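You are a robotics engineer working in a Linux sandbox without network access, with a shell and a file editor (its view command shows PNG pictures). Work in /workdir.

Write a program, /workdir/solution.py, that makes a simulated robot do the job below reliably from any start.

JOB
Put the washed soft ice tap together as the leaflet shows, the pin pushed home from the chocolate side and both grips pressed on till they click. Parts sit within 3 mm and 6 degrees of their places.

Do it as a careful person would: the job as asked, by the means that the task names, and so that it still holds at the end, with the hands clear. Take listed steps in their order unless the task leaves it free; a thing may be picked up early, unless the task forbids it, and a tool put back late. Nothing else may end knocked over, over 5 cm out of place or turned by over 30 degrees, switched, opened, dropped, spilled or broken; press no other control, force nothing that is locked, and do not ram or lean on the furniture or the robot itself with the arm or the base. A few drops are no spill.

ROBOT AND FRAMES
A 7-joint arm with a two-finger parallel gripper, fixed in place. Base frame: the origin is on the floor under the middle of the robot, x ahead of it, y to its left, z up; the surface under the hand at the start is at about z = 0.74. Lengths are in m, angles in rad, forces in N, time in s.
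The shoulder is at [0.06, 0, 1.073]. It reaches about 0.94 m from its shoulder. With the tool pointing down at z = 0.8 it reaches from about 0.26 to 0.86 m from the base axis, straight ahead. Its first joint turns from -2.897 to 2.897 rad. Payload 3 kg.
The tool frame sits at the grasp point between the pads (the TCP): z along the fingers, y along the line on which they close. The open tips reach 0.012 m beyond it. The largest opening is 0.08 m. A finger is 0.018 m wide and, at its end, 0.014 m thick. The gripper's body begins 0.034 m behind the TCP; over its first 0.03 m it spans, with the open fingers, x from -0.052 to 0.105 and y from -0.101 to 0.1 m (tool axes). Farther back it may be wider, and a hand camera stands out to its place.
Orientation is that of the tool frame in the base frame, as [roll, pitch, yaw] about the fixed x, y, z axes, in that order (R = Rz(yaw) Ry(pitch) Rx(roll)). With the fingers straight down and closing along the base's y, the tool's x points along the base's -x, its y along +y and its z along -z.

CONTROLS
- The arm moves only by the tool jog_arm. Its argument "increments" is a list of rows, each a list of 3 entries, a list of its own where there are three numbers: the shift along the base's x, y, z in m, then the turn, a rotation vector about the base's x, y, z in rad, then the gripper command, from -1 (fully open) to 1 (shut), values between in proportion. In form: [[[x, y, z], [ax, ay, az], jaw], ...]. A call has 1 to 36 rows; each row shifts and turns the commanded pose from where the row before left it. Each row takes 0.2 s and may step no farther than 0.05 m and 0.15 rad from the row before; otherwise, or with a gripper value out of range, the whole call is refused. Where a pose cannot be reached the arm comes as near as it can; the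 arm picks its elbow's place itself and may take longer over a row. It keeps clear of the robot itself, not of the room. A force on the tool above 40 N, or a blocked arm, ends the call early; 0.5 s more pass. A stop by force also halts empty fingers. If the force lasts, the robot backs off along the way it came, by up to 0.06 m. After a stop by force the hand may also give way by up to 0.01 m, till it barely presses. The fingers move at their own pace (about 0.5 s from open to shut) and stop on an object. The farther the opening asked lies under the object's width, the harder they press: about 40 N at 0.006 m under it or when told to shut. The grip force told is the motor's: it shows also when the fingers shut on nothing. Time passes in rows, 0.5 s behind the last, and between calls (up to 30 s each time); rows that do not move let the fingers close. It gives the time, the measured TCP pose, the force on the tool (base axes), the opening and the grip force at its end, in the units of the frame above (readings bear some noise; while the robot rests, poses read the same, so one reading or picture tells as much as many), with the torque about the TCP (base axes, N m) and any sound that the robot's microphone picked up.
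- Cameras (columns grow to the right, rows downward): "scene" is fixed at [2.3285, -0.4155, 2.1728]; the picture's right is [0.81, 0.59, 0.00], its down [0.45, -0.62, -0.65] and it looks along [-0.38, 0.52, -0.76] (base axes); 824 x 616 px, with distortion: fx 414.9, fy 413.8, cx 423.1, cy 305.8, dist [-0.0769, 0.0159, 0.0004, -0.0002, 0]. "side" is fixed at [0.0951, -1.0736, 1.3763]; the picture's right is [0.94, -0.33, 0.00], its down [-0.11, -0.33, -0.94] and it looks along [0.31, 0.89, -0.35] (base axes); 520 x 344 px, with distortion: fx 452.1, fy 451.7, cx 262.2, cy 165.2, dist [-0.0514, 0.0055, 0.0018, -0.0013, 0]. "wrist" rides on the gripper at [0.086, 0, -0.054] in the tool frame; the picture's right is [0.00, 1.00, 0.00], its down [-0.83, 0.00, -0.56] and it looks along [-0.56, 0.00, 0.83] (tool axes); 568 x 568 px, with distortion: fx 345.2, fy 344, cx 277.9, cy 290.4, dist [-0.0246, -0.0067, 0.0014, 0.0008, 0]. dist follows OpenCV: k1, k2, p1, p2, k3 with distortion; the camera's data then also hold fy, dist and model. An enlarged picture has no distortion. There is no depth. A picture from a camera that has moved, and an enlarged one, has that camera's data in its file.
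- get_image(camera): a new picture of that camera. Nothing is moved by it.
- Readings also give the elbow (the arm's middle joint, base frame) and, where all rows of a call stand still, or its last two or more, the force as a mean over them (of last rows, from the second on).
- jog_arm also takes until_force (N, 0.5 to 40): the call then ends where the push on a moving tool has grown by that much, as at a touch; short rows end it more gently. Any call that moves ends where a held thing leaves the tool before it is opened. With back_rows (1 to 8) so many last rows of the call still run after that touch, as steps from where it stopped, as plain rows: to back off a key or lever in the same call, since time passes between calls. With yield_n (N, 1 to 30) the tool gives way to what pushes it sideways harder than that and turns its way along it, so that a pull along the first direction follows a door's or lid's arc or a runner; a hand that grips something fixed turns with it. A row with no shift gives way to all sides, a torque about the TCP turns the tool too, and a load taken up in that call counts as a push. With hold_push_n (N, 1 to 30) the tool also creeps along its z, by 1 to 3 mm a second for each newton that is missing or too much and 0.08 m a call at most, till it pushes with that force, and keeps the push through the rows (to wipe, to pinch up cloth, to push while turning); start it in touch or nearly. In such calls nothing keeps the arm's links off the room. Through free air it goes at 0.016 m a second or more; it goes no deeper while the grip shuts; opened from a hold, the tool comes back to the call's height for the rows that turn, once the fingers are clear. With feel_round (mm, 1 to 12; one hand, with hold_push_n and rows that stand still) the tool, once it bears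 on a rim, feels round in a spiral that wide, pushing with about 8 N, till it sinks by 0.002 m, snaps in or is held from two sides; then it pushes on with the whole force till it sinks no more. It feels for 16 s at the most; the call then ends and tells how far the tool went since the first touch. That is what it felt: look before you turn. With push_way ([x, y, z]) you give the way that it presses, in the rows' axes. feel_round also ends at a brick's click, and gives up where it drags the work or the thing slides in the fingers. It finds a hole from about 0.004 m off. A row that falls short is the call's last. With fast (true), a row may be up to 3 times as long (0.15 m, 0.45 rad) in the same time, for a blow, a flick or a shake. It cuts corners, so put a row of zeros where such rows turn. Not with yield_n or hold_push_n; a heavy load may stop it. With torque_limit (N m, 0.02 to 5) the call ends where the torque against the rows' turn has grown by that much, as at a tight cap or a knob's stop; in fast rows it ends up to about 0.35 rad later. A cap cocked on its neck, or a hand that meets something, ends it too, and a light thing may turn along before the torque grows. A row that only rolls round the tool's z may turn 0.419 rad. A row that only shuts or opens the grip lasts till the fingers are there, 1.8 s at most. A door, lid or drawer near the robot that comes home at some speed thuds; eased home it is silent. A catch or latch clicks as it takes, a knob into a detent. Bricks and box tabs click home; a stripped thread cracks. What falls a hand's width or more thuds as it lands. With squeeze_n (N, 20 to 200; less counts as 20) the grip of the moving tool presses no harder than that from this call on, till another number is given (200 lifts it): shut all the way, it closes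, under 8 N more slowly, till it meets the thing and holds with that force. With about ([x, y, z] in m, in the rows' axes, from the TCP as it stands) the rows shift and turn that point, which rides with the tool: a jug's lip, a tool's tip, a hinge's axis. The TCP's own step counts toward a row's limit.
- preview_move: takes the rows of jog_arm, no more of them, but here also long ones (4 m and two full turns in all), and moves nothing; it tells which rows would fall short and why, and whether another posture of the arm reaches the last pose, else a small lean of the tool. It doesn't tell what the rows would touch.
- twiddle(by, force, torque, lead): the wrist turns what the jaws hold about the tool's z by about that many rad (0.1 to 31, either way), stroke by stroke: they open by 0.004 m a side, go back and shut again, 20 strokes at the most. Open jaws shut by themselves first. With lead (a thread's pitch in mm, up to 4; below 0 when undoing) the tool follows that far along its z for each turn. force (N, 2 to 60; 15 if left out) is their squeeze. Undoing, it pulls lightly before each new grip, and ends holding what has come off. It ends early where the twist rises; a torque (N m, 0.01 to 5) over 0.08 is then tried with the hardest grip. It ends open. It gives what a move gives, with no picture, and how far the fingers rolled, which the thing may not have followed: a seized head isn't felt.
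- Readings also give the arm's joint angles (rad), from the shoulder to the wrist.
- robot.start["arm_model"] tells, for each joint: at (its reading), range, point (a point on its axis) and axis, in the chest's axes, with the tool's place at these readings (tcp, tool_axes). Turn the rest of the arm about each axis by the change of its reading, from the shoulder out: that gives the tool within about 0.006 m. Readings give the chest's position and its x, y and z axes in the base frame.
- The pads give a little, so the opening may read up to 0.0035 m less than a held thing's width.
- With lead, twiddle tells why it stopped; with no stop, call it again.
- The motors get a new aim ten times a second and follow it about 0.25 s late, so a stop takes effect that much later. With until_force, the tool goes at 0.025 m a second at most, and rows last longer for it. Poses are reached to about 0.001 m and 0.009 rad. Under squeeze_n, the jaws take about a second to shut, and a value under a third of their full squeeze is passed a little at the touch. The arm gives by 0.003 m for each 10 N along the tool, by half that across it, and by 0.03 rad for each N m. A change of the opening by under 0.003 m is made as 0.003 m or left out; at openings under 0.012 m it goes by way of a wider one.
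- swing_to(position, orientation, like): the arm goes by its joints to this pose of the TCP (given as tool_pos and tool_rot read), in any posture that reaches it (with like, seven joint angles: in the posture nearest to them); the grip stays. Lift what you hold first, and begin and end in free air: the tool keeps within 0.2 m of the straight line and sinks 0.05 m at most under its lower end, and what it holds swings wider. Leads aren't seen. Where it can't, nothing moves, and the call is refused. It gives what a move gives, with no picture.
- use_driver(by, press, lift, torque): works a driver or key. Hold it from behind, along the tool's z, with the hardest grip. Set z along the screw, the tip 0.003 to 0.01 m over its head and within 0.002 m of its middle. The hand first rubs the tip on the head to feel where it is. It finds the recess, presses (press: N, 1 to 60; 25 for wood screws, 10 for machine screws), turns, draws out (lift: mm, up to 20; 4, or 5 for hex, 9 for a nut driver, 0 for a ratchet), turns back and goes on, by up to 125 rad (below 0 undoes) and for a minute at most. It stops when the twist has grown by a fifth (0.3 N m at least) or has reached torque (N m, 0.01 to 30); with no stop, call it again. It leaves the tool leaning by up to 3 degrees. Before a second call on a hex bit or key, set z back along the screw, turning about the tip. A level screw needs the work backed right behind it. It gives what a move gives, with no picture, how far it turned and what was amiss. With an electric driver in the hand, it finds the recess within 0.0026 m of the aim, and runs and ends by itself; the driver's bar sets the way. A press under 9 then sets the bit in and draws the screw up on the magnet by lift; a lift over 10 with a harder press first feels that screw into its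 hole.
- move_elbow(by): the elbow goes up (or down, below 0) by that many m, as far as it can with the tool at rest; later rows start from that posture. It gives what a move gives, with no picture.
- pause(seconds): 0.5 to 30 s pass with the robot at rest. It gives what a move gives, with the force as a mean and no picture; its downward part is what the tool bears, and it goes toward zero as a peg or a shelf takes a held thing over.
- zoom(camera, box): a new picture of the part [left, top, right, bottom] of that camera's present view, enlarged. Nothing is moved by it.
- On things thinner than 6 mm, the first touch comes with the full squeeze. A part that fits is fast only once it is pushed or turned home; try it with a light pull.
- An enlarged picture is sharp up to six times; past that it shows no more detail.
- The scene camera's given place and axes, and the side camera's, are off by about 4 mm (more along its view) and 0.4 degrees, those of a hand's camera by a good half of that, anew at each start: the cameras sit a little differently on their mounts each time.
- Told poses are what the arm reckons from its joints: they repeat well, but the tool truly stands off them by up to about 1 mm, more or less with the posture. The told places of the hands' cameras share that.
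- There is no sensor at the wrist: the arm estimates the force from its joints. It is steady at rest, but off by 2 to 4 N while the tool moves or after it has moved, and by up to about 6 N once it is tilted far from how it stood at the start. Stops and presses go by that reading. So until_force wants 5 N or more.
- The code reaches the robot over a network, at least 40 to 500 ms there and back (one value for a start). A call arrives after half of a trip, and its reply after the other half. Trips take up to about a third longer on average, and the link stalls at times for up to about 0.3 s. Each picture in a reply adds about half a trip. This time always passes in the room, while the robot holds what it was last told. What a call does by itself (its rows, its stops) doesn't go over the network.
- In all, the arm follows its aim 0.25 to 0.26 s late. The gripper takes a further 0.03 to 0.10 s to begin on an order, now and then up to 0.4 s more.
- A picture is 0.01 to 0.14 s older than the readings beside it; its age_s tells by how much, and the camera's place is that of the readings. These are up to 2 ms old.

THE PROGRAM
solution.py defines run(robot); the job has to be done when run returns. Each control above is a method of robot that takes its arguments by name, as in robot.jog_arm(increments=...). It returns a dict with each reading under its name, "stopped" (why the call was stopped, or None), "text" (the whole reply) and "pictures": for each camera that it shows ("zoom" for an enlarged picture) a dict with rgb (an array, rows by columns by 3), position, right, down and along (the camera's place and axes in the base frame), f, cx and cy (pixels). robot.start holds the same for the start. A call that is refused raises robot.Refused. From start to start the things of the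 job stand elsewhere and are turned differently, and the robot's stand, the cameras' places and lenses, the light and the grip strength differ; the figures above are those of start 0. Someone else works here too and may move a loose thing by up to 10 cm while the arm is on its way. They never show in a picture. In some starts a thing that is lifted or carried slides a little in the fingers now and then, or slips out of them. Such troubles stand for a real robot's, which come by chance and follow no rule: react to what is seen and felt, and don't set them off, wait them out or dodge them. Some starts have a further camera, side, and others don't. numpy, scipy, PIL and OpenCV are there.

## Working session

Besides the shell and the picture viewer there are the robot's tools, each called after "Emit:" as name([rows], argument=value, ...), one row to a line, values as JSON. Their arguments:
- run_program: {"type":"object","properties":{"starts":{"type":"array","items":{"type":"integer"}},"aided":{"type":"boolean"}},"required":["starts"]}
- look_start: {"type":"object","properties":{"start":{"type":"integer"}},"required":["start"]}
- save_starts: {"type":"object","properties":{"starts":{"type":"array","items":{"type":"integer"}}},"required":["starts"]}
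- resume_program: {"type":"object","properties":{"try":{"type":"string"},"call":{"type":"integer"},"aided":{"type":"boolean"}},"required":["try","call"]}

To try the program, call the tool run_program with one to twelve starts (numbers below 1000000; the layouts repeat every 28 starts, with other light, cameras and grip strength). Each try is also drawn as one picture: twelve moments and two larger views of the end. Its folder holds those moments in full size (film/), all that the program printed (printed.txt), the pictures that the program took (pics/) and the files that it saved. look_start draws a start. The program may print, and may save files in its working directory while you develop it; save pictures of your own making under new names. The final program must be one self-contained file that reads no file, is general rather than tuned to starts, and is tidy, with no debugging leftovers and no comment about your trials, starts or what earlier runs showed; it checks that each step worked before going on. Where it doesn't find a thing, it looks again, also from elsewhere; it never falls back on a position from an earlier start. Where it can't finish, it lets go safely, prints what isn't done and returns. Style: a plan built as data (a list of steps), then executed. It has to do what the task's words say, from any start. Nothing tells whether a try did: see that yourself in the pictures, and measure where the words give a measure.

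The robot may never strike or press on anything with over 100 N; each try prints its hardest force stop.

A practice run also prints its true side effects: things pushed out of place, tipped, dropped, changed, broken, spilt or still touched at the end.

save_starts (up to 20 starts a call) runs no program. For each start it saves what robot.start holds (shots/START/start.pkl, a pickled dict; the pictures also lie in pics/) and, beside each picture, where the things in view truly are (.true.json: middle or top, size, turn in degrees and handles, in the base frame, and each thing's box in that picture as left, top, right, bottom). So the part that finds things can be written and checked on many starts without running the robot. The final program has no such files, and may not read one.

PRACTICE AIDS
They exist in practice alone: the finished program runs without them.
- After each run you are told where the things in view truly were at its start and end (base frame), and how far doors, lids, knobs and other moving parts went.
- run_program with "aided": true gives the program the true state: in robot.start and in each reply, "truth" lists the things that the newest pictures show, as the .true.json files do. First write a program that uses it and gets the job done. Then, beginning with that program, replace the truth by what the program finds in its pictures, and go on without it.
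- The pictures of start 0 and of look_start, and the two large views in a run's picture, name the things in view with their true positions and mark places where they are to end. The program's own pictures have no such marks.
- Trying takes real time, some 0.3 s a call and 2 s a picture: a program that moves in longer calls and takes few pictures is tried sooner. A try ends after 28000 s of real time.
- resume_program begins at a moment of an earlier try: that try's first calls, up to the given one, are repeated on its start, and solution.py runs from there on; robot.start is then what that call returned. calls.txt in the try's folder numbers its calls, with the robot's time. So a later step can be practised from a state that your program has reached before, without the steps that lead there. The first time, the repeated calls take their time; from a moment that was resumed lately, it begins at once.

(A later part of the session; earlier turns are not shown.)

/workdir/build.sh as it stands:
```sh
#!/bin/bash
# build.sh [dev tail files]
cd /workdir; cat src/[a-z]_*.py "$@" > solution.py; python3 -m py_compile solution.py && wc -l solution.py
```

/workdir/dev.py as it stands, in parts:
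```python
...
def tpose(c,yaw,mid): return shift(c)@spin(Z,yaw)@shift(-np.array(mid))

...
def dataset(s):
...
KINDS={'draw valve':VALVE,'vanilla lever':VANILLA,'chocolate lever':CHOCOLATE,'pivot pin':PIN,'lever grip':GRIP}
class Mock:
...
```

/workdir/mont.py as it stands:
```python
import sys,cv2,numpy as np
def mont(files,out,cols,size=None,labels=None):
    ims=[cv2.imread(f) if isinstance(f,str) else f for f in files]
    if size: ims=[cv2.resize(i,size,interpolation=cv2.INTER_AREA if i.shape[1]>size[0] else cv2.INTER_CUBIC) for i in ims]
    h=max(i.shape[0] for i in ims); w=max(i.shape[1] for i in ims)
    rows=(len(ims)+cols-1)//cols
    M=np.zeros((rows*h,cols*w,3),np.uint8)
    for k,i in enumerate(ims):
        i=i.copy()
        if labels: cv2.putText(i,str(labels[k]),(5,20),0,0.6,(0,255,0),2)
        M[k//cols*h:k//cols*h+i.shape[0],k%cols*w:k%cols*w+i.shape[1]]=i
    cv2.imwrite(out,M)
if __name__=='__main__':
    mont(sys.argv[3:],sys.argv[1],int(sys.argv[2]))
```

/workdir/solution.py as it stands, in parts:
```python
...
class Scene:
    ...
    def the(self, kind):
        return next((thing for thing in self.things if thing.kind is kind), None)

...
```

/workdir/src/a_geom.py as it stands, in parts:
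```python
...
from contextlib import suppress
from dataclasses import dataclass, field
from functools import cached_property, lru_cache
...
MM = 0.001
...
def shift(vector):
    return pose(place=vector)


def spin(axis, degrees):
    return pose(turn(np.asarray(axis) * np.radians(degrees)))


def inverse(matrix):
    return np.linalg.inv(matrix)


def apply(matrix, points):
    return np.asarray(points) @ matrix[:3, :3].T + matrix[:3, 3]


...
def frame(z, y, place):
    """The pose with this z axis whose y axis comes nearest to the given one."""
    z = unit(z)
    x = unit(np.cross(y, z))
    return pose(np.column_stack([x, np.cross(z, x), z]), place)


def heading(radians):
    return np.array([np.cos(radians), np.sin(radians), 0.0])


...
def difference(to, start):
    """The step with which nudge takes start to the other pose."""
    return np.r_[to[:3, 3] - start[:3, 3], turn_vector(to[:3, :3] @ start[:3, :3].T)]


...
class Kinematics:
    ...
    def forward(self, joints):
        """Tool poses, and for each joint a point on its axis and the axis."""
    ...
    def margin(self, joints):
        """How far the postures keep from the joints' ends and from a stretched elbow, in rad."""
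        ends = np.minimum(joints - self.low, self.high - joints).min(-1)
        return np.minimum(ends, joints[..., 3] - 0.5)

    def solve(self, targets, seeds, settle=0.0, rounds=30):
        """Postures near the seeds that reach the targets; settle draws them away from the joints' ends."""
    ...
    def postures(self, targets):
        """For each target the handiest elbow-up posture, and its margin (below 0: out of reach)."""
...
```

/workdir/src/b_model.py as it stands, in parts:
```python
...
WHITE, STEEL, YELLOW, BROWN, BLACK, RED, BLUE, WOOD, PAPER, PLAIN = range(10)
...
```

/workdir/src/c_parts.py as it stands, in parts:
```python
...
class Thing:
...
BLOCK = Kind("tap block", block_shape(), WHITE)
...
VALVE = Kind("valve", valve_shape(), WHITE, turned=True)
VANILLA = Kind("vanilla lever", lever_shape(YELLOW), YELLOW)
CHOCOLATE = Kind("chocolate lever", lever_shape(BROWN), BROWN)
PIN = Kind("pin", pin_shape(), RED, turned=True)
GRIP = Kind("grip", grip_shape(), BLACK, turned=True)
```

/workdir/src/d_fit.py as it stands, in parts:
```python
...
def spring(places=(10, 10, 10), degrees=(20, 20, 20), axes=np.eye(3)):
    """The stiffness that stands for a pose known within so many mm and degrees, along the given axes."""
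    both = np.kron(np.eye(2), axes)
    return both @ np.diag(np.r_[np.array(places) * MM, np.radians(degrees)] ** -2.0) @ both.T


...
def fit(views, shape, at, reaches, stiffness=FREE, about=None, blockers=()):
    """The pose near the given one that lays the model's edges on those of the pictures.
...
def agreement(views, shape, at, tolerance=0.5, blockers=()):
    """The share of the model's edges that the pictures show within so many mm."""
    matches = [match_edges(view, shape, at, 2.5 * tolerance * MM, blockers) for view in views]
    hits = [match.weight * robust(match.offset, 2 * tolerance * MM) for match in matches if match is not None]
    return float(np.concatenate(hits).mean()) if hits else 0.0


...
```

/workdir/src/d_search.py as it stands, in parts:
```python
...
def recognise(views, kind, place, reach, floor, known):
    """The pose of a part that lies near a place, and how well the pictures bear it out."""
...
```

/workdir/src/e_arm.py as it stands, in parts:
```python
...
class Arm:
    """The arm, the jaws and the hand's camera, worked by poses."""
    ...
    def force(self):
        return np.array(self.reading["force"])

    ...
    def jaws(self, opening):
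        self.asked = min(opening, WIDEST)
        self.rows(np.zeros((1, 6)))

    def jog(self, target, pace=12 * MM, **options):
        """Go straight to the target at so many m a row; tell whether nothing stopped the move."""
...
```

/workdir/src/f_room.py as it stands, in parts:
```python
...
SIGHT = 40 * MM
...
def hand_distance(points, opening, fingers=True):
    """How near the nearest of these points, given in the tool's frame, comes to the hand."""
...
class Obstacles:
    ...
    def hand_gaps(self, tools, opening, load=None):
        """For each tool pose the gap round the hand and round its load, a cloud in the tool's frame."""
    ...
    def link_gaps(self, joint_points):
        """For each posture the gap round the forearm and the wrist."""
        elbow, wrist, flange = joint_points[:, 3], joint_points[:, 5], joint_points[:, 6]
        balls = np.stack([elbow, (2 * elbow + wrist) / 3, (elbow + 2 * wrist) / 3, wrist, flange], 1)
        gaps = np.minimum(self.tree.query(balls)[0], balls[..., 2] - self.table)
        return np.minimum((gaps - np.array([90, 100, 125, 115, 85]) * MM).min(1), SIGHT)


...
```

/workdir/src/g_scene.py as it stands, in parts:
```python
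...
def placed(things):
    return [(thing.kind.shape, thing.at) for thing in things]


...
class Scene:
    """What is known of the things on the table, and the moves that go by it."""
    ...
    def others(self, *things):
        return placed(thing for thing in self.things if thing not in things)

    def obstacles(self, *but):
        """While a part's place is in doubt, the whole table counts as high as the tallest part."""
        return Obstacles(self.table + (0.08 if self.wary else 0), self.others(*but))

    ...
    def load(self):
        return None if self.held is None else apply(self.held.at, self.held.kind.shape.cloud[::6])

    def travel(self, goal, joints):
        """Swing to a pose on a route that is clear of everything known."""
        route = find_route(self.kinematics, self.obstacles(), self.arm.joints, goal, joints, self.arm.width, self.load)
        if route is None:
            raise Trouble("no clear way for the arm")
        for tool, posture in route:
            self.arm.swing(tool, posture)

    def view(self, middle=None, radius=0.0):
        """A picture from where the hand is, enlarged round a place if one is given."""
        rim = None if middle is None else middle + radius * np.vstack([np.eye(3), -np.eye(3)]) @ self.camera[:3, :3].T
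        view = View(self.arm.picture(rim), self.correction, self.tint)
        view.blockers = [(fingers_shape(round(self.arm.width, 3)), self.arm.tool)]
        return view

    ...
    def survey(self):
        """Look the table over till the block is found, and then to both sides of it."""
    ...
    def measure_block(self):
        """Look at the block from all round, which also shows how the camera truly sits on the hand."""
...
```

```bash
cd /workdir; cat > t13.py <<'E'
from dev import *
D=dataset(0)
ims=[v.rgb[::-1,::-1,::-1].copy() for v in D['over'][:3]+D['block'][:5]]
mont(ims,'v/a.png',4,size=(450,450))
E
python3 t13.py; python3 - <<'E'
import json,glob
for s in range(28):
    T=[]
    for k in (s,s+28):
        for f in glob.glob(f'/workdir/shots/{k}/pics/*.true.json'):
            for t in json.load(open(f))['things']:
                if not any(u['name']==t['name'] and abs(u['centre'][0]-t['centre'][0])+abs(u['centre'][1]-t['centre'][1])<0.005 for u in T): T.append(t)
    import numpy as np
    b=[t for t in T if 'block' in t['name']][0]
    br=np.degrees(np.arctan2(b['centre'][1],b['centre'][0]-0.06))
    o=f"{s:2d} blk r{np.hypot(b['centre'][0]-0.06,b['centre'][1]):.2f} rel{(b['yaw']-br+180)%360-180:5.0f} |"
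    for n,a in (('draw valve','V'),('vanilla lever','Y'),('chocolate lever','C'),('pivot pin','P'),('lever grip','G')):
        for t in T:
            if t['name']==n: o+=f" {a}{np.hypot(t['centre'][0]-0.06,t['centre'][1]):.2f}/{t['tilt']}"
    print(o)
E
```

```text
 0 blk r0.60 rel -175 | V0.72/0 V0.69/0 Y0.61/0 C0.59/0 P0.50/11 G0.55/180 G0.61/87
 1 blk r0.71 rel  -11 | V0.76/90 V0.80/90 Y0.64/0 C0.67/0 P0.56/11 G0.70/0 G0.66/0
 2 blk r0.73 rel  -32 | V0.83/90 V0.76/0 Y0.70/75 C0.73/0 P0.61/11 G0.74/87 G0.70/0
 3 blk r0.54 rel   45 | V0.67/90 V0.61/0 Y0.50/0 C0.51/0 P0.44/11 G0.54/87 G0.59/0
 4 blk r0.60 rel  -92 | V0.74/0 V0.62/0 Y0.60/92 C0.56/0 P0.48/11 G0.61/0 G0.76/88
 5 blk r0.72 rel  151 | V0.61/90 V0.73/0 Y0.67/0 C0.60/0 P0.56/11 G0.67/0 G0.70/0
 6 blk r0.70 rel -170 | V0.87/90 V0.63/90 Y0.67/0 C0.69/0 P0.61/11 G0.79/87 G0.76/0
 7 blk r0.75 rel  153 | V0.60/90 V0.78/0 Y0.70/0 C0.65/0 P0.61/11 G0.86/87 G0.77/0
 8 blk r0.60 rel  103 | V0.63/0 V0.58/90 Y0.61/92 C0.54/0 P0.50/11 G0.68/0 G0.62/0
 9 blk r0.62 rel  166 | V0.75/90 V0.80/90 Y0.60/0 C0.57/0 P0.49/11 G0.64/87 G0.64/0
10 blk r0.64 rel  108 | V0.62/0 V0.62/0 Y0.58/0 C0.56/0 P0.49/11 G0.67/0 G0.54/0
11 blk r0.69 rel   65 | V0.76/0 V0.68/90 Y0.62/0 C0.66/0 P0.55/11 G0.74/0 G0.77/87
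12 blk r0.78 rel  126 | V0.83/0 V0.66/90 Y0.69/0 C0.69/0 P0.61/11 G0.77/0 G0.72/0
13 blk r0.57 rel  151 | V0.68/0 V0.71/0 Y0.61/84 C0.54/83 P0.49/11 G0.67/87 G0.70/0
14 blk r0.71 rel  -75 | V0.78/0 V0.78/0 Y0.61/0 C0.58/0 P0.49/11 G0.62/87 G0.73/0
15 blk r0.79 rel   65 | V0.87/0 V0.76/0 Y0.68/0 C0.73/0 P0.65/11 G0.76/87 G0.78/87
16 blk r0.72 rel  -37 | V0.82/0 V0.71/0 Y0.49/92 C0.55/0 P0.48/11 G0.72/0 G0.76/0
17 blk r0.67 rel  132 | V0.70/0 V0.66/90 Y0.67/0 C0.65/0 P0.56/11 G0.80/180 G0.60/180
18 blk r0.80 rel   52 | V0.85/90 V0.73/90 Y0.71/0 C0.65/0 P0.60/11 G0.73/0 G0.78/0
19 blk r0.63 rel  174 | V0.67/0 V0.73/0 Y0.55/0 C0.53/79 P0.49/11 G0.78/87 G0.64/0
20 blk r0.64 rel -178 | V0.60/90 V0.72/0 Y0.71/0 C0.71/0 P0.61/11 G0.78/0 G0.71/0
21 blk r0.57 rel  -25 | V0.64/0 V0.55/0 Y0.56/0 C0.63/0 P0.50/11 G0.60/0 G0.70/87
22 blk r0.58 rel  -82 | V0.77/90 V0.79/90 Y0.55/0 C0.55/0 P0.49/11 G0.71/0 G0.70/0
23 blk r0.69 rel   95 | V0.70/0 V0.75/0 Y0.61/0 C0.66/0 P0.56/11 G0.82/0 G0.65/0
24 blk r0.70 rel  114 | V0.74/90 V0.83/0 Y0.68/0 C0.69/0 P0.56/11 G0.69/0 G0.74/0
25 blk r0.67 rel  134 | V0.69/90 V0.80/0 Y0.65/0 C0.71/0 P0.61/11 G0.77/0 G0.84/0
26 blk r0.62 rel   44 | V0.76/90 V0.75/90 Y0.57/0 C0.62/0 P0.50/11 G0.47/87 G0.64/0
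27 blk r0.65 rel  -98 | V0.78/0 V0.85/90 Y0.60/0 C0.56/92 P0.49/11 G0.69/87 G0.70/0
```

View /workdir/v/a.png

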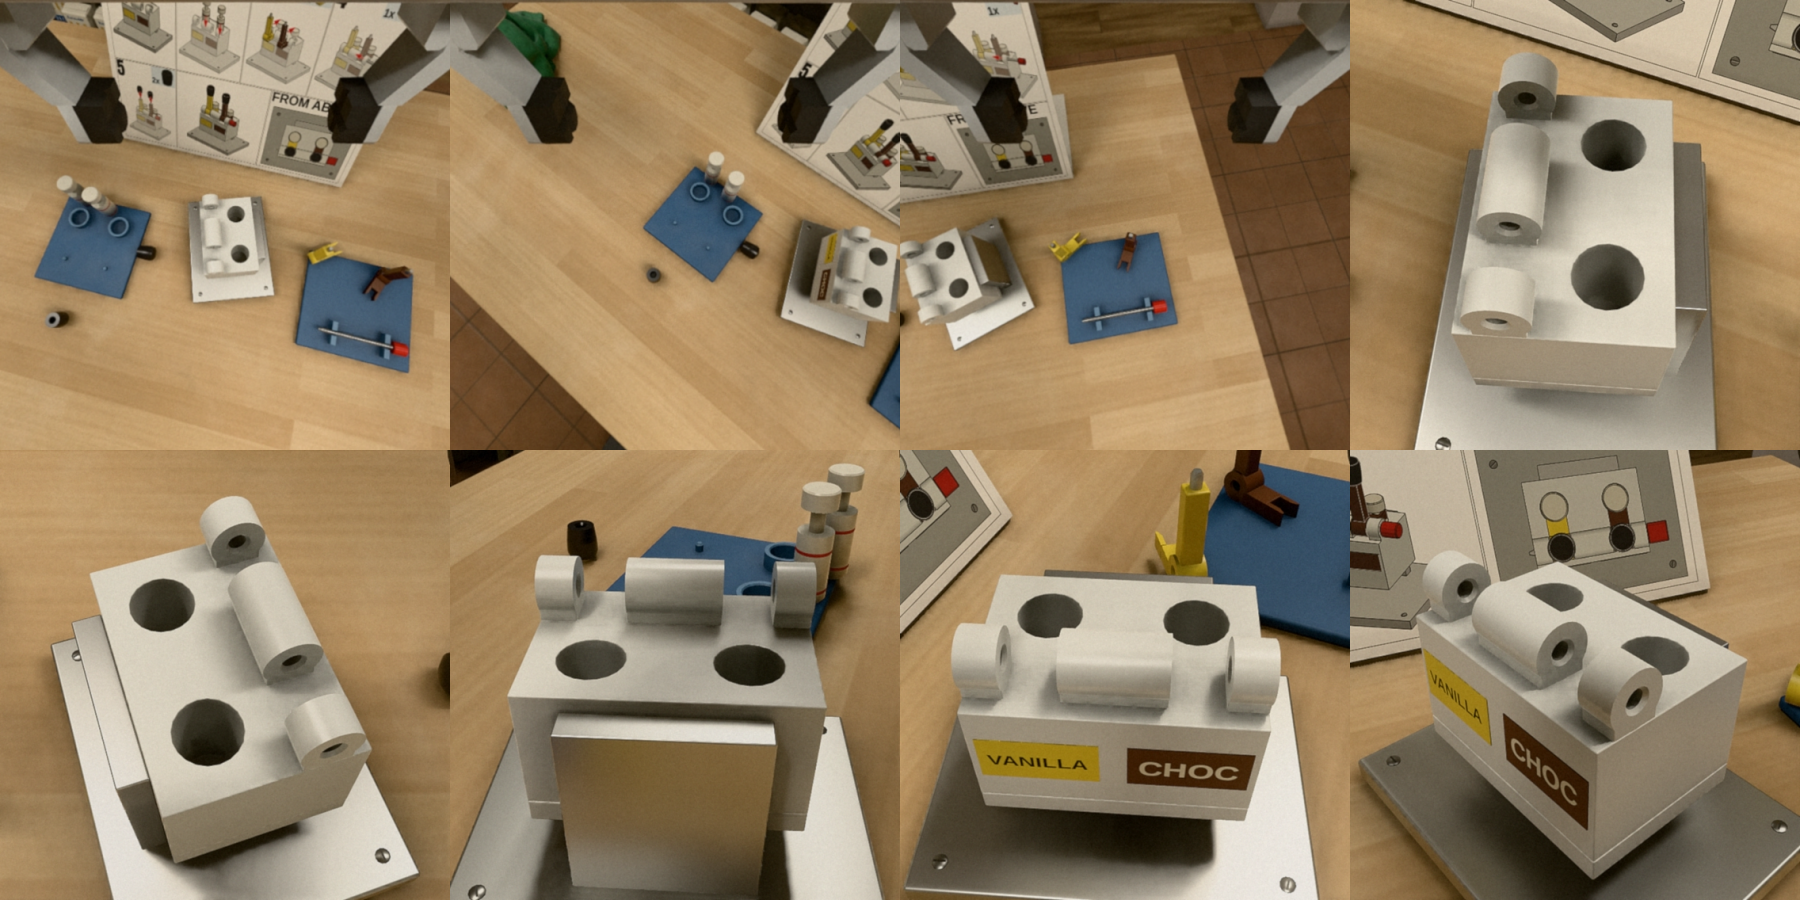

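```bash
cd /workdir
cat > src/h_grasp.py <<'E'


# ---------------------------------------------------------------- choosing grasps

TIP = 11.5 * MM
STANDOFF, LIFT = 65 * MM, 45 * MM
SPINS = np.array([spin(Z, degrees) for degrees in range(0, 360, 10)])


@dataclass(frozen=True, eq=False)
class Grasp:
    """The tool's pose in a part's frame, the part's width there, and the price of this hold."""
    tool: np.ndarray
    width: float
    cost: float


@dataclass(frozen=True, eq=False)
class Reach:
    """A pose for the tool, the free pose from which it gets there, the posture in that one, and their price."""
    tool: np.ndarray
    entry: np.ndarray
    joints: np.ndarray
    opening: float
    cost: float


HOLDS = {  # height on the part's z axis and width there (mm), bearings of the jaws (degrees), price
    VALVE: ((72.5, 24, (0,), 0), (35, 24, (0,), 0.5)),
    VANILLA: ((44, 14, (90, 270), 0), (44, 12, (0, 180), 0.5), (34, 12, (0, 180), 0.6)),
    CHOCOLATE: ((44, 14, (90, 270), 0), (44, 12, (0, 180), 0.5), (34, 12, (0, 180), 0.6)),
    PIN: ((-12, 18, (0,), 0), (20, 6, (0,), 0.8), (45, 6, (0,), 0.8)),
    GRIP: ((17, 24.5, (0,), 0),)}


def backed(tools, distance):
    return tools @ shift(-distance * Z)


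@lru_cache(maxsize=None)
def grasps(kind):
    """All the ways to hold a part: pitched about the line of the jaws, with the tips more or less past its axis."""
    found = []
    for height, width, bearings, cost in HOLDS[kind]:
        for bearing, pitch, bite in itertools.product(bearings, range(0, 360, 15), (9.5, 7, 4.5, 2)):
            tool = spin(Z, bearing) @ shift(height * MM * Z) @ spin(Y, pitch) @ shift((bite * MM - TIP) * Z)
            cloud = apply(inverse(tool), kind.shape.cloud)
            if hand_distance(cloud, width * MM) > -0.7 * MM and hand_distance(cloud, 0, fingers=False) > 4 * MM:
                found.append(Grasp(tool, width * MM, cost + 0.03 * (9.5 - bite) ** 2))
    return found


def spun(kind, at):
    """The poses in which a part looks the same."""
    return at @ SPINS if kind.turned else at[None]


def lean_cost(tools):
    """The price of leaning the tool; it may not point upward."""
    lean = np.arccos(np.clip(-tools[..., 2, 2], -1, 1))
    return np.where(lean < 1.6, 0.5 * lean ** 2, np.inf)


def best_reach(kinematics, obstacles, stages, limit=np.inf):
    """The cheapest of some straight runs of the tool that is clear and within reach, or None.

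    Each stage gives the jaws' opening and one pose of each run: first where it works, then where it begins, then others.
    """
    tools = np.stack([poses for _, poses in stages])
    costs, room = lean_cost(tools[0]), np.full(tools.shape[1], SIGHT)
    alive = np.flatnonzero(costs < limit)
    for (opening, _), poses in zip(stages, tools):
        if len(alive):
            room[alive] = np.minimum(room[alive], obstacles.hand_gaps(poses[alive], opening))
            alive = alive[room[alive] > 1.2 * MM]
    if not len(alive):
        return None
    costs = costs[alive] + 0.025 * np.maximum(7 - room[alive] / MM, 0) ** 2
    working, margins = kinematics.postures(tools[0, alive])
    alive, costs, working = alive[margins > 0.08], costs[margins > 0.08], working[margins > 0.08]
    if not len(alive):
        return None
    joints, reached = kinematics.solve(tools[:, alive].reshape(-1, 4, 4), np.tile(working, (len(tools), 1)), rounds=12)
    usable = reached & (obstacles.link_gaps(kinematics.forward(joints)[1]) > 0)
    margins = np.where(usable, kinematics.margin(joints), -1).reshape(len(tools), -1).min(0)
    costs = np.where(margins > 0.08, costs + 12 * np.maximum(0.4 - margins, 0) ** 2, np.inf)
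    k = costs.argmin()
    if costs[k] >= limit:
        return None
    return Reach(tools[0, alive[k]], tools[1, alive[k]], joints[len(alive) + k], stages[0][0], costs[k])


def reach_to_take(kinematics, obstacles, thing, grasp, limit):
    tools = spun(thing.kind, thing.at) @ grasp.tool
    for slack, price in ((8 * MM, 0), (4 * MM, 0.5)):
        opening = grasp.width + 2 * slack
        stages = [(opening, tools), (opening, backed(tools, STANDOFF)), (opening, backed(tools, STANDOFF / 3)),
                  (grasp.width, tools), (grasp.width, shift(LIFT * Z) @ tools)]
        reach = best_reach(kinematics, obstacles, stages, limit - price)
        if reach:
            return replace(reach, cost=reach.cost + price)
    return None


def reach_to_put(kinematics, obstacles, ends, run, grasp, limit):
    """Bring a held part by this straight run to one of the poses, and draw the opened hand back."""
    tools, opening = ends @ grasp.tool, grasp.width + 8 * MM
    stages = [(opening, tools), *((grasp.width, shift(-share * run) @ tools) for share in (1, 0.6, 0.3)),
              (opening, backed(tools, STANDOFF / 3)), (opening, backed(tools, STANDOFF * 2 / 3))]
    return best_reach(kinematics, obstacles, stages, limit)


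def plan_move(kinematics, obstacles, thing, holds, ends, run, limit=np.inf):
    """The cheapest grasp with which a part can be taken and brought to one of the poses, with both reaches; or None."""
    starts, best = spun(thing.kind, thing.at), None
    bounds = [(lean_cost(starts @ grasp.tool).min(), lean_cost(ends @ grasp.tool).min()) for grasp in holds]
    for grasp, (taking, putting) in sorted(zip(holds, bounds), key=lambda pair: pair[0].cost + sum(pair[1])):
        if grasp.cost + taking + putting >= limit - 0.1:
            break
        take = reach_to_take(kinematics, obstacles, thing, grasp, limit - grasp.cost - putting)
        put = take and reach_to_put(kinematics, obstacles, ends, run, grasp, limit - grasp.cost - take.cost)
        if put:
            best, limit = (grasp, take, put), grasp.cost + take.cost + put.cost
    return best
E
sed -i 's/^from dataclasses import dataclass, field/from dataclasses import dataclass, replace/' src/a_geom.py
cat > t14.py <<'E'
from dev import *
s=0
D=dataset(s); sc=Scene(Arm(Mock(s))); sc.things=list(D['things']); sc.table=D['table']; sc.wary=False
res=pickle.load(open('res.pkl','rb'))
known=placed(t for t in D['things'] if t.kind.colour!=BLUE)
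for t,vs in D['parts']:
    k=KINDS[t['name']]; c=np.array(t['centre'])+Z*(sc.table-0.74)
    if k is PIN: at=frame(-heading(np.radians(t['yaw'])),Z,c+0.0445*heading(np.radians(t['yaw'])))
    elif t['tilt']==0: at=tpose(c,t['yaw'],k.shape.middle)
    else: at,q=recognise(vs,k,c,0.04,sc.table,known)
    sc.things.append(Thing(k,at))
B=sc.the(BLOCK).at
seats=[(VALVE,shift((-.028,.0125,.044)),-Z*0.085),(VALVE,shift((.028,.0125,.044)),-Z*0.085),(VANILLA,shift((-.028,-.0215,.1082)),Y*0.065),(CHOCOLATE,shift((.028,-.0215,.1082)),Y*0.065),(PIN,frame(-X,Z,(.052,-.0215,.1082)),-X*0.125),(GRIP,shift((-.028,-.0215,.1652)),-Z*.04),(GRIP,shift((.028,-.0215,.1652)),-Z*.04)]
done=[]
for k,home,run in seats:
    th=[t for t in sc.things if t.kind is k and t not in done][0]; t0=time.time()
    m=plan_move(sc.kinematics,sc.obstacles(th),th,grasps(k),spun(k,B@home),B[:3,:3]@run)
    print(k.name,len(grasps(k)),m and (m[0].tool[:3,2:].T*[[1],[1000]],m[0].cost,m[1].cost,m[2].cost),round(time.time()-t0,1))
    th.at=B@home; done.append(th)
E
python3 t14.py; python3 - <<'E'
import pickle
s=pickle.load(open('/workdir/shots/0/start.pkl','rb')); print(list(s.keys()))
E
tail -5 runs/010_start0/calls.txt | cut -c1-400
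```

```text
valve 126 (array([[ 0. ,  0. , -1. ],
       [-0. ,  0. , 74.5]]), 0.0, np.float64(0.0), np.float64(9.50411019395919e-08)) 0.3
valve 126 (array([[ 0. ,  0. , -1. ],
       [-0. ,  0. , 74.5]]), 0.0, np.float64(0.0), np.float64(9.50411019395919e-08)) 0.2
vanilla lever 403 (array([[ 0.,  0., -1.],
       [-0., -0., 46.]]), 0.0, np.float64(0.0), np.float64(9.50411019395919e-08)) 0.3
chocolate lever 403 (array([[ 0.,  0., -1.],
       [-0., -0., 46.]]), 0.0, np.float64(1.1102230246251565e-16), np.float64(9.50411019395919e-08)) 0.3
pin 154 (array([[  1. ,   0. ,   0. ],
       [ -4.5,   0. , -12. ]]), 0.1875, np.float64(0.10000272655189386), np.float64(1.0252189565054122)) 2.1
grip 96 None 1.0
grip 96 None 0.0
['stopped', 'text', 'time_s', 'tool_pos', 'tool_rot', 'force', 'torque', 'grip_width', 'grasp_force', 'joint angles', 'elbow', 'chest position', 'chest axes', 'pictures', 'arm_model']
51 31.8 s zoom
52 33.5 s jog_arm
53 33.6 s zoom
54 35.3 s jog_arm
55 35.5 s zoom
```

```bash
cd /workdir; cat > tail_spy.py <<'E'

import pickle, time, builtins
np.set_printoptions(precision=2, suppress=True, linewidth=200)
LOG = open('log.txt', 'w')
def log(*a): builtins.print(*a, file=LOG, flush=True)
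class Spy:
    def __init__(s, robot):
        s.r, s.start, s.Refused, s.truth, s.n = robot, robot.start, robot.Refused, [], 0
        s.note(robot.start)
    def note(s, o):
        for t in o.get('truth') or []:
            s.truth = [u for u in s.truth if not (u['name'] == t['name'] and np.linalg.norm(np.subtract(u['centre'], t['centre'])) < 0.004)] + [t]
    def __getattr__(s, name):
        def call(**k):
            try: o = getattr(s.r, name)(**k)
            except s.Refused as e:
                log('   REFUSED', name, e); raise
            s.note(o); s.n += 1; s.last = o
            if 'tool_pos' in o and name not in ('zoom', 'get_image'):
                extra = {a: b for a, b in k.items() if a not in ('increments', 'position', 'orientation', 'like')}
                log(f"   {s.n} {o['time_s']:.0f}s {name[:5]} {len(k.get('increments', []))} {extra or ''} p{np.array(o['tool_pos']) * 1000} F{np.array(o['force']).round(1)} w{o['grip_width'] * 1000:.1f} g{o['grasp_force']:.0f}", o['stopped'] or '', {a: b for a, b in o.items() if a not in s.start and a != 'truth'} or '')
            return o
        return call
E
cat > tail_phys.py <<'E'
KINDS={'draw valve':VALVE,'vanilla lever':VANILLA,'chocolate lever':CHOCOLATE,'pivot pin':PIN,'lever grip':GRIP}
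def in_hand(sc, reaches=(3,2,1.2,0.7,0.4)):
    arm, h = sc.arm, sc.held
    at = arm.tool @ h.at
    v = sc.view(apply(at, h.kind.shape.middle), h.kind.shape.radius)
    new = fit([v], h.kind.shape, at, reaches, spring((3,0.4,3),(0.5,5,0.5), arm.tool[:3,:3]), about=arm.tool[:3,3])
    log('in hand', difference(inverse(arm.tool) @ new, h.at)*1000, round(agreement([v], h.kind.shape, new),2), [(t['name'],np.array(t['centre'])*1000-apply(new,h.kind.shape.middle)*1000,t['tilt']) for t in arm.robot.last.get('truth',[]) if KINDS.get(t['name']) is h.kind])
    h.at = inverse(arm.tool) @ new
def take(sc, th, grasp, reach):
    arm = sc.arm
    arm.jaws(reach.opening); sc.travel(reach.entry, reach.joints)
    v = sc.view(th.middle, th.kind.shape.radius + 0.005)
    new = fit([v], th.kind.shape, th.at, (3,2,1.2,0.7,0.4), spring((1.5,1.5,0.5),(1,1,2)), blockers=sc.others(th))
    log('pre', th.kind.name, difference(new, th.at)*1000, round(agreement([v], th.kind.shape, new),2))
    tool = new @ inverse(th.at) @ reach.tool; th.at = new
    arm.jog(backed(tool, 0.025)); arm.jog(tool, 3*MM, until_force=12)
    arm.jaws(0)
    sc.things.remove(th); sc.held = Thing(th.kind, inverse(arm.tool) @ th.at)
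    sc.held.at[1,3] -= apply(sc.held.at, apply(grasp.tool, np.zeros(3)))[1]
    arm.jog(shift(LIFT*Z) @ arm.aim)
    in_hand(sc)
def run(robot):
    robot = Spy(robot); arm = Arm(robot); sc = Scene(arm)
    sc.survey(); sc.measure_block()
    for t in list(robot.truth):
        k = KINDS.get(t['name'])
        if k is None: continue
        c = np.array(t['centre']) + Z*(sc.table-0.74)
        if k is PIN: at = frame(-heading(np.radians(t['yaw'])), Z, c+0.0445*heading(np.radians(t['yaw'])))
        else: at = shift(c) @ spin(Z, t['yaw']) @ spin(Y, t['tilt']) @ shift(-k.shape.middle)
        sc.things.append(Thing(k, at))
    sc.wary = False
    B = sc.the(BLOCK).at; done = []
    seats = [(VALVE,shift((-.028,.0125,.044)),-Z,0.085,0.053),(VALVE,shift((.028,.0125,.044)),-Z,0.085,0.053),(VANILLA,shift((-.028,-.0215,.1092)),Y,0.065,0.054),(CHOCOLATE,shift((.028,-.0215,.1092)),Y,0.065,0.054),(PIN,frame(-X,Z,(.052,-.0215,.1082)),-X,0.125,0.109)]
    for k, home, way, lead, depth in seats:
        th = [t for t in sc.things if t.kind is k and t not in done][0]
        way = B[:3,:3] @ way
        grasp, tk, put = plan_move(sc.kinematics, sc.obstacles(th), th, grasps(k), spun(k, B@home), way*lead)
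        take(sc, th, grasp, tk)
        sc.travel(put.entry, put.joints)
        in_hand(sc)
        v = sc.view(apply(B, (0,0,0.1)), 0.06)
        b = fit([v], BLOCK.shape, B, (2,1.2,0.7,0.4), spring((1,1,1),(0.15,0.15,0.3)), blockers=[(k.shape, arm.tool @ sc.held.at), *sc.others(sc.the(BLOCK))])
        log('block', difference(b, B)*1000)
        end = b @ inverse(B) @ put.tool @ inverse(grasp.tool) @ inverse(sc.held.at)
        log('end', end[:3,3]*1000, 'way', way)
        arm.jog(shift(-way*(depth+0.004)) @ end)
        log('mouth error', difference(arm.tool, arm.aim)*1000)
        for left in np.r_[np.arange(depth-0.004, 0.008, -0.008), np.arange(0.006,-0.0081,-0.002)]:
            ok = arm.jog(shift(-way*left) @ end, 1*MM, until_force=25)
            log(f'left {left*1000:.0f} true {(end[:3,3]-arm.tool[:3,3])@way*1000:.1f} push {-arm.force@way:.1f}', robot.last['text'][-150:] if 'ound' in robot.last['text'] or 'click' in robot.last['text'] else '')
            if not ok or -arm.force@way > (30 if k is not VANILLA and k is not CHOCOLATE else 8): break
        in_hand(sc)
        arm.jog(arm.tool, 3*MM)
        arm.jaws(put.opening); th.at = B @ home; sc.things.append(th); sc.held = None; done.append(th)
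        arm.jog(backed(arm.aim, STANDOFF*2/3))
        v = sc.view(th.middle, 0.06)
        log('truth', [(t['name'], apply(inverse(B), t['centre'])*1000, t['tilt']) for t in robot.last.get('truth',[]) if KINDS.get(t['name']) is k])
E
./build.sh tail_spy.py tail_phys.py
```

```text
1416 solution.py
```

Emit:
run_program(starts=[0], aided=true)

```text
start 0: the program crashed; ended at 216 s after 135 calls; force stops 0; side effects: ice tap pin is still touched; picture: runs/013_start0/film.png
truly, at the start (base frame, m): soft ice tap block middle [0.642, 0.143, 0.8], turned -161.0 degrees; draw valve middle [0.664, 0.4, 0.789], turned -123.0 degrees; vanilla lever middle [0.667, -0.011, 0.789], turned -145.0 degrees; draw valve middle [0.656, 0.357, 0.789], turned 0.0 degrees; chocolate lever middle [0.639, -0.101, 0.789], turned 63.0 degrees; pivot pin middle [0.551, -0.081, 0.762], turned -90.0 degrees; lever grip middle [0.47, 0.372, 0.754], turned 79.0 degrees; lever grip middle [0.601, 0.272, 0.752], turned 166.0 degrees; lever board middle [0.595, -0.075, 0.752], turned -90.0 degrees
truly, at the end (base frame, m): soft ice tap block middle [0.643, 0.146, 0.8], turned -160.0 degrees; draw valve middle [0.673, 0.144, 0.827], turned -73.0 degrees; vanilla lever middle [0.598, 0.263, 0.749], turned -106.0 degrees; draw valve middle [0.621, 0.125, 0.827], turned -71.0 degrees; chocolate lever middle [0.541, 0.21, 0.757], turned -97.0 degrees; pivot pin middle [0.492, -0.063, 0.888], turned -90.0 degrees; lever grip middle [0.47, 0.372, 0.754], turned 79.0 degrees; lever grip middle [0.575, 0.272, 0.752], turned -180.0 degrees; lever board middle [0.595, -0.075, 0.752], turned -90.0 degrees
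Traceback (most recent call last):
  File "solution.py", line 898, in swing
    self.reading = self.robot.swing_to(position=target[:3, 3].tolist(), orientation=orientation.tolist(),
                   ~~~~~~~~~~~~~~~~~~~^^^^^^^^^^^^^^^^^^^^^^^^^^^^^^^^^^^^^^^^^^^^^^^^^^^^^^^^^^^^^^^^^^^
  File "solution.py", line 1350, in call
    try: o = getattr(s.r, name)(**k)
             ~~~~~~~~~~~~~~~~~~^^^^^
Refused: it found no way there; nothing moved

The above exception was the direct cause of the following exception:

Traceback (most recent call last):
  File "solution.py", line 1398, in run
    sc.travel(put.entry, put.joints)
    ~~~~~~~~~^^^^^^^^^^^^^^^^^^^^^^^
  File "solution.py", line 1094, in travel
    self.arm.swing(tool, posture)
    ~~~~~~~~~~~~~~^^^^^^^^^^^^^^^
  File "solution.py", line 901, in swing
    raise Trouble(f"the arm refused a move: {refusal}") from refusal
<run_path>.Trouble: the arm refused a move: it found no way there; nothing moved
```

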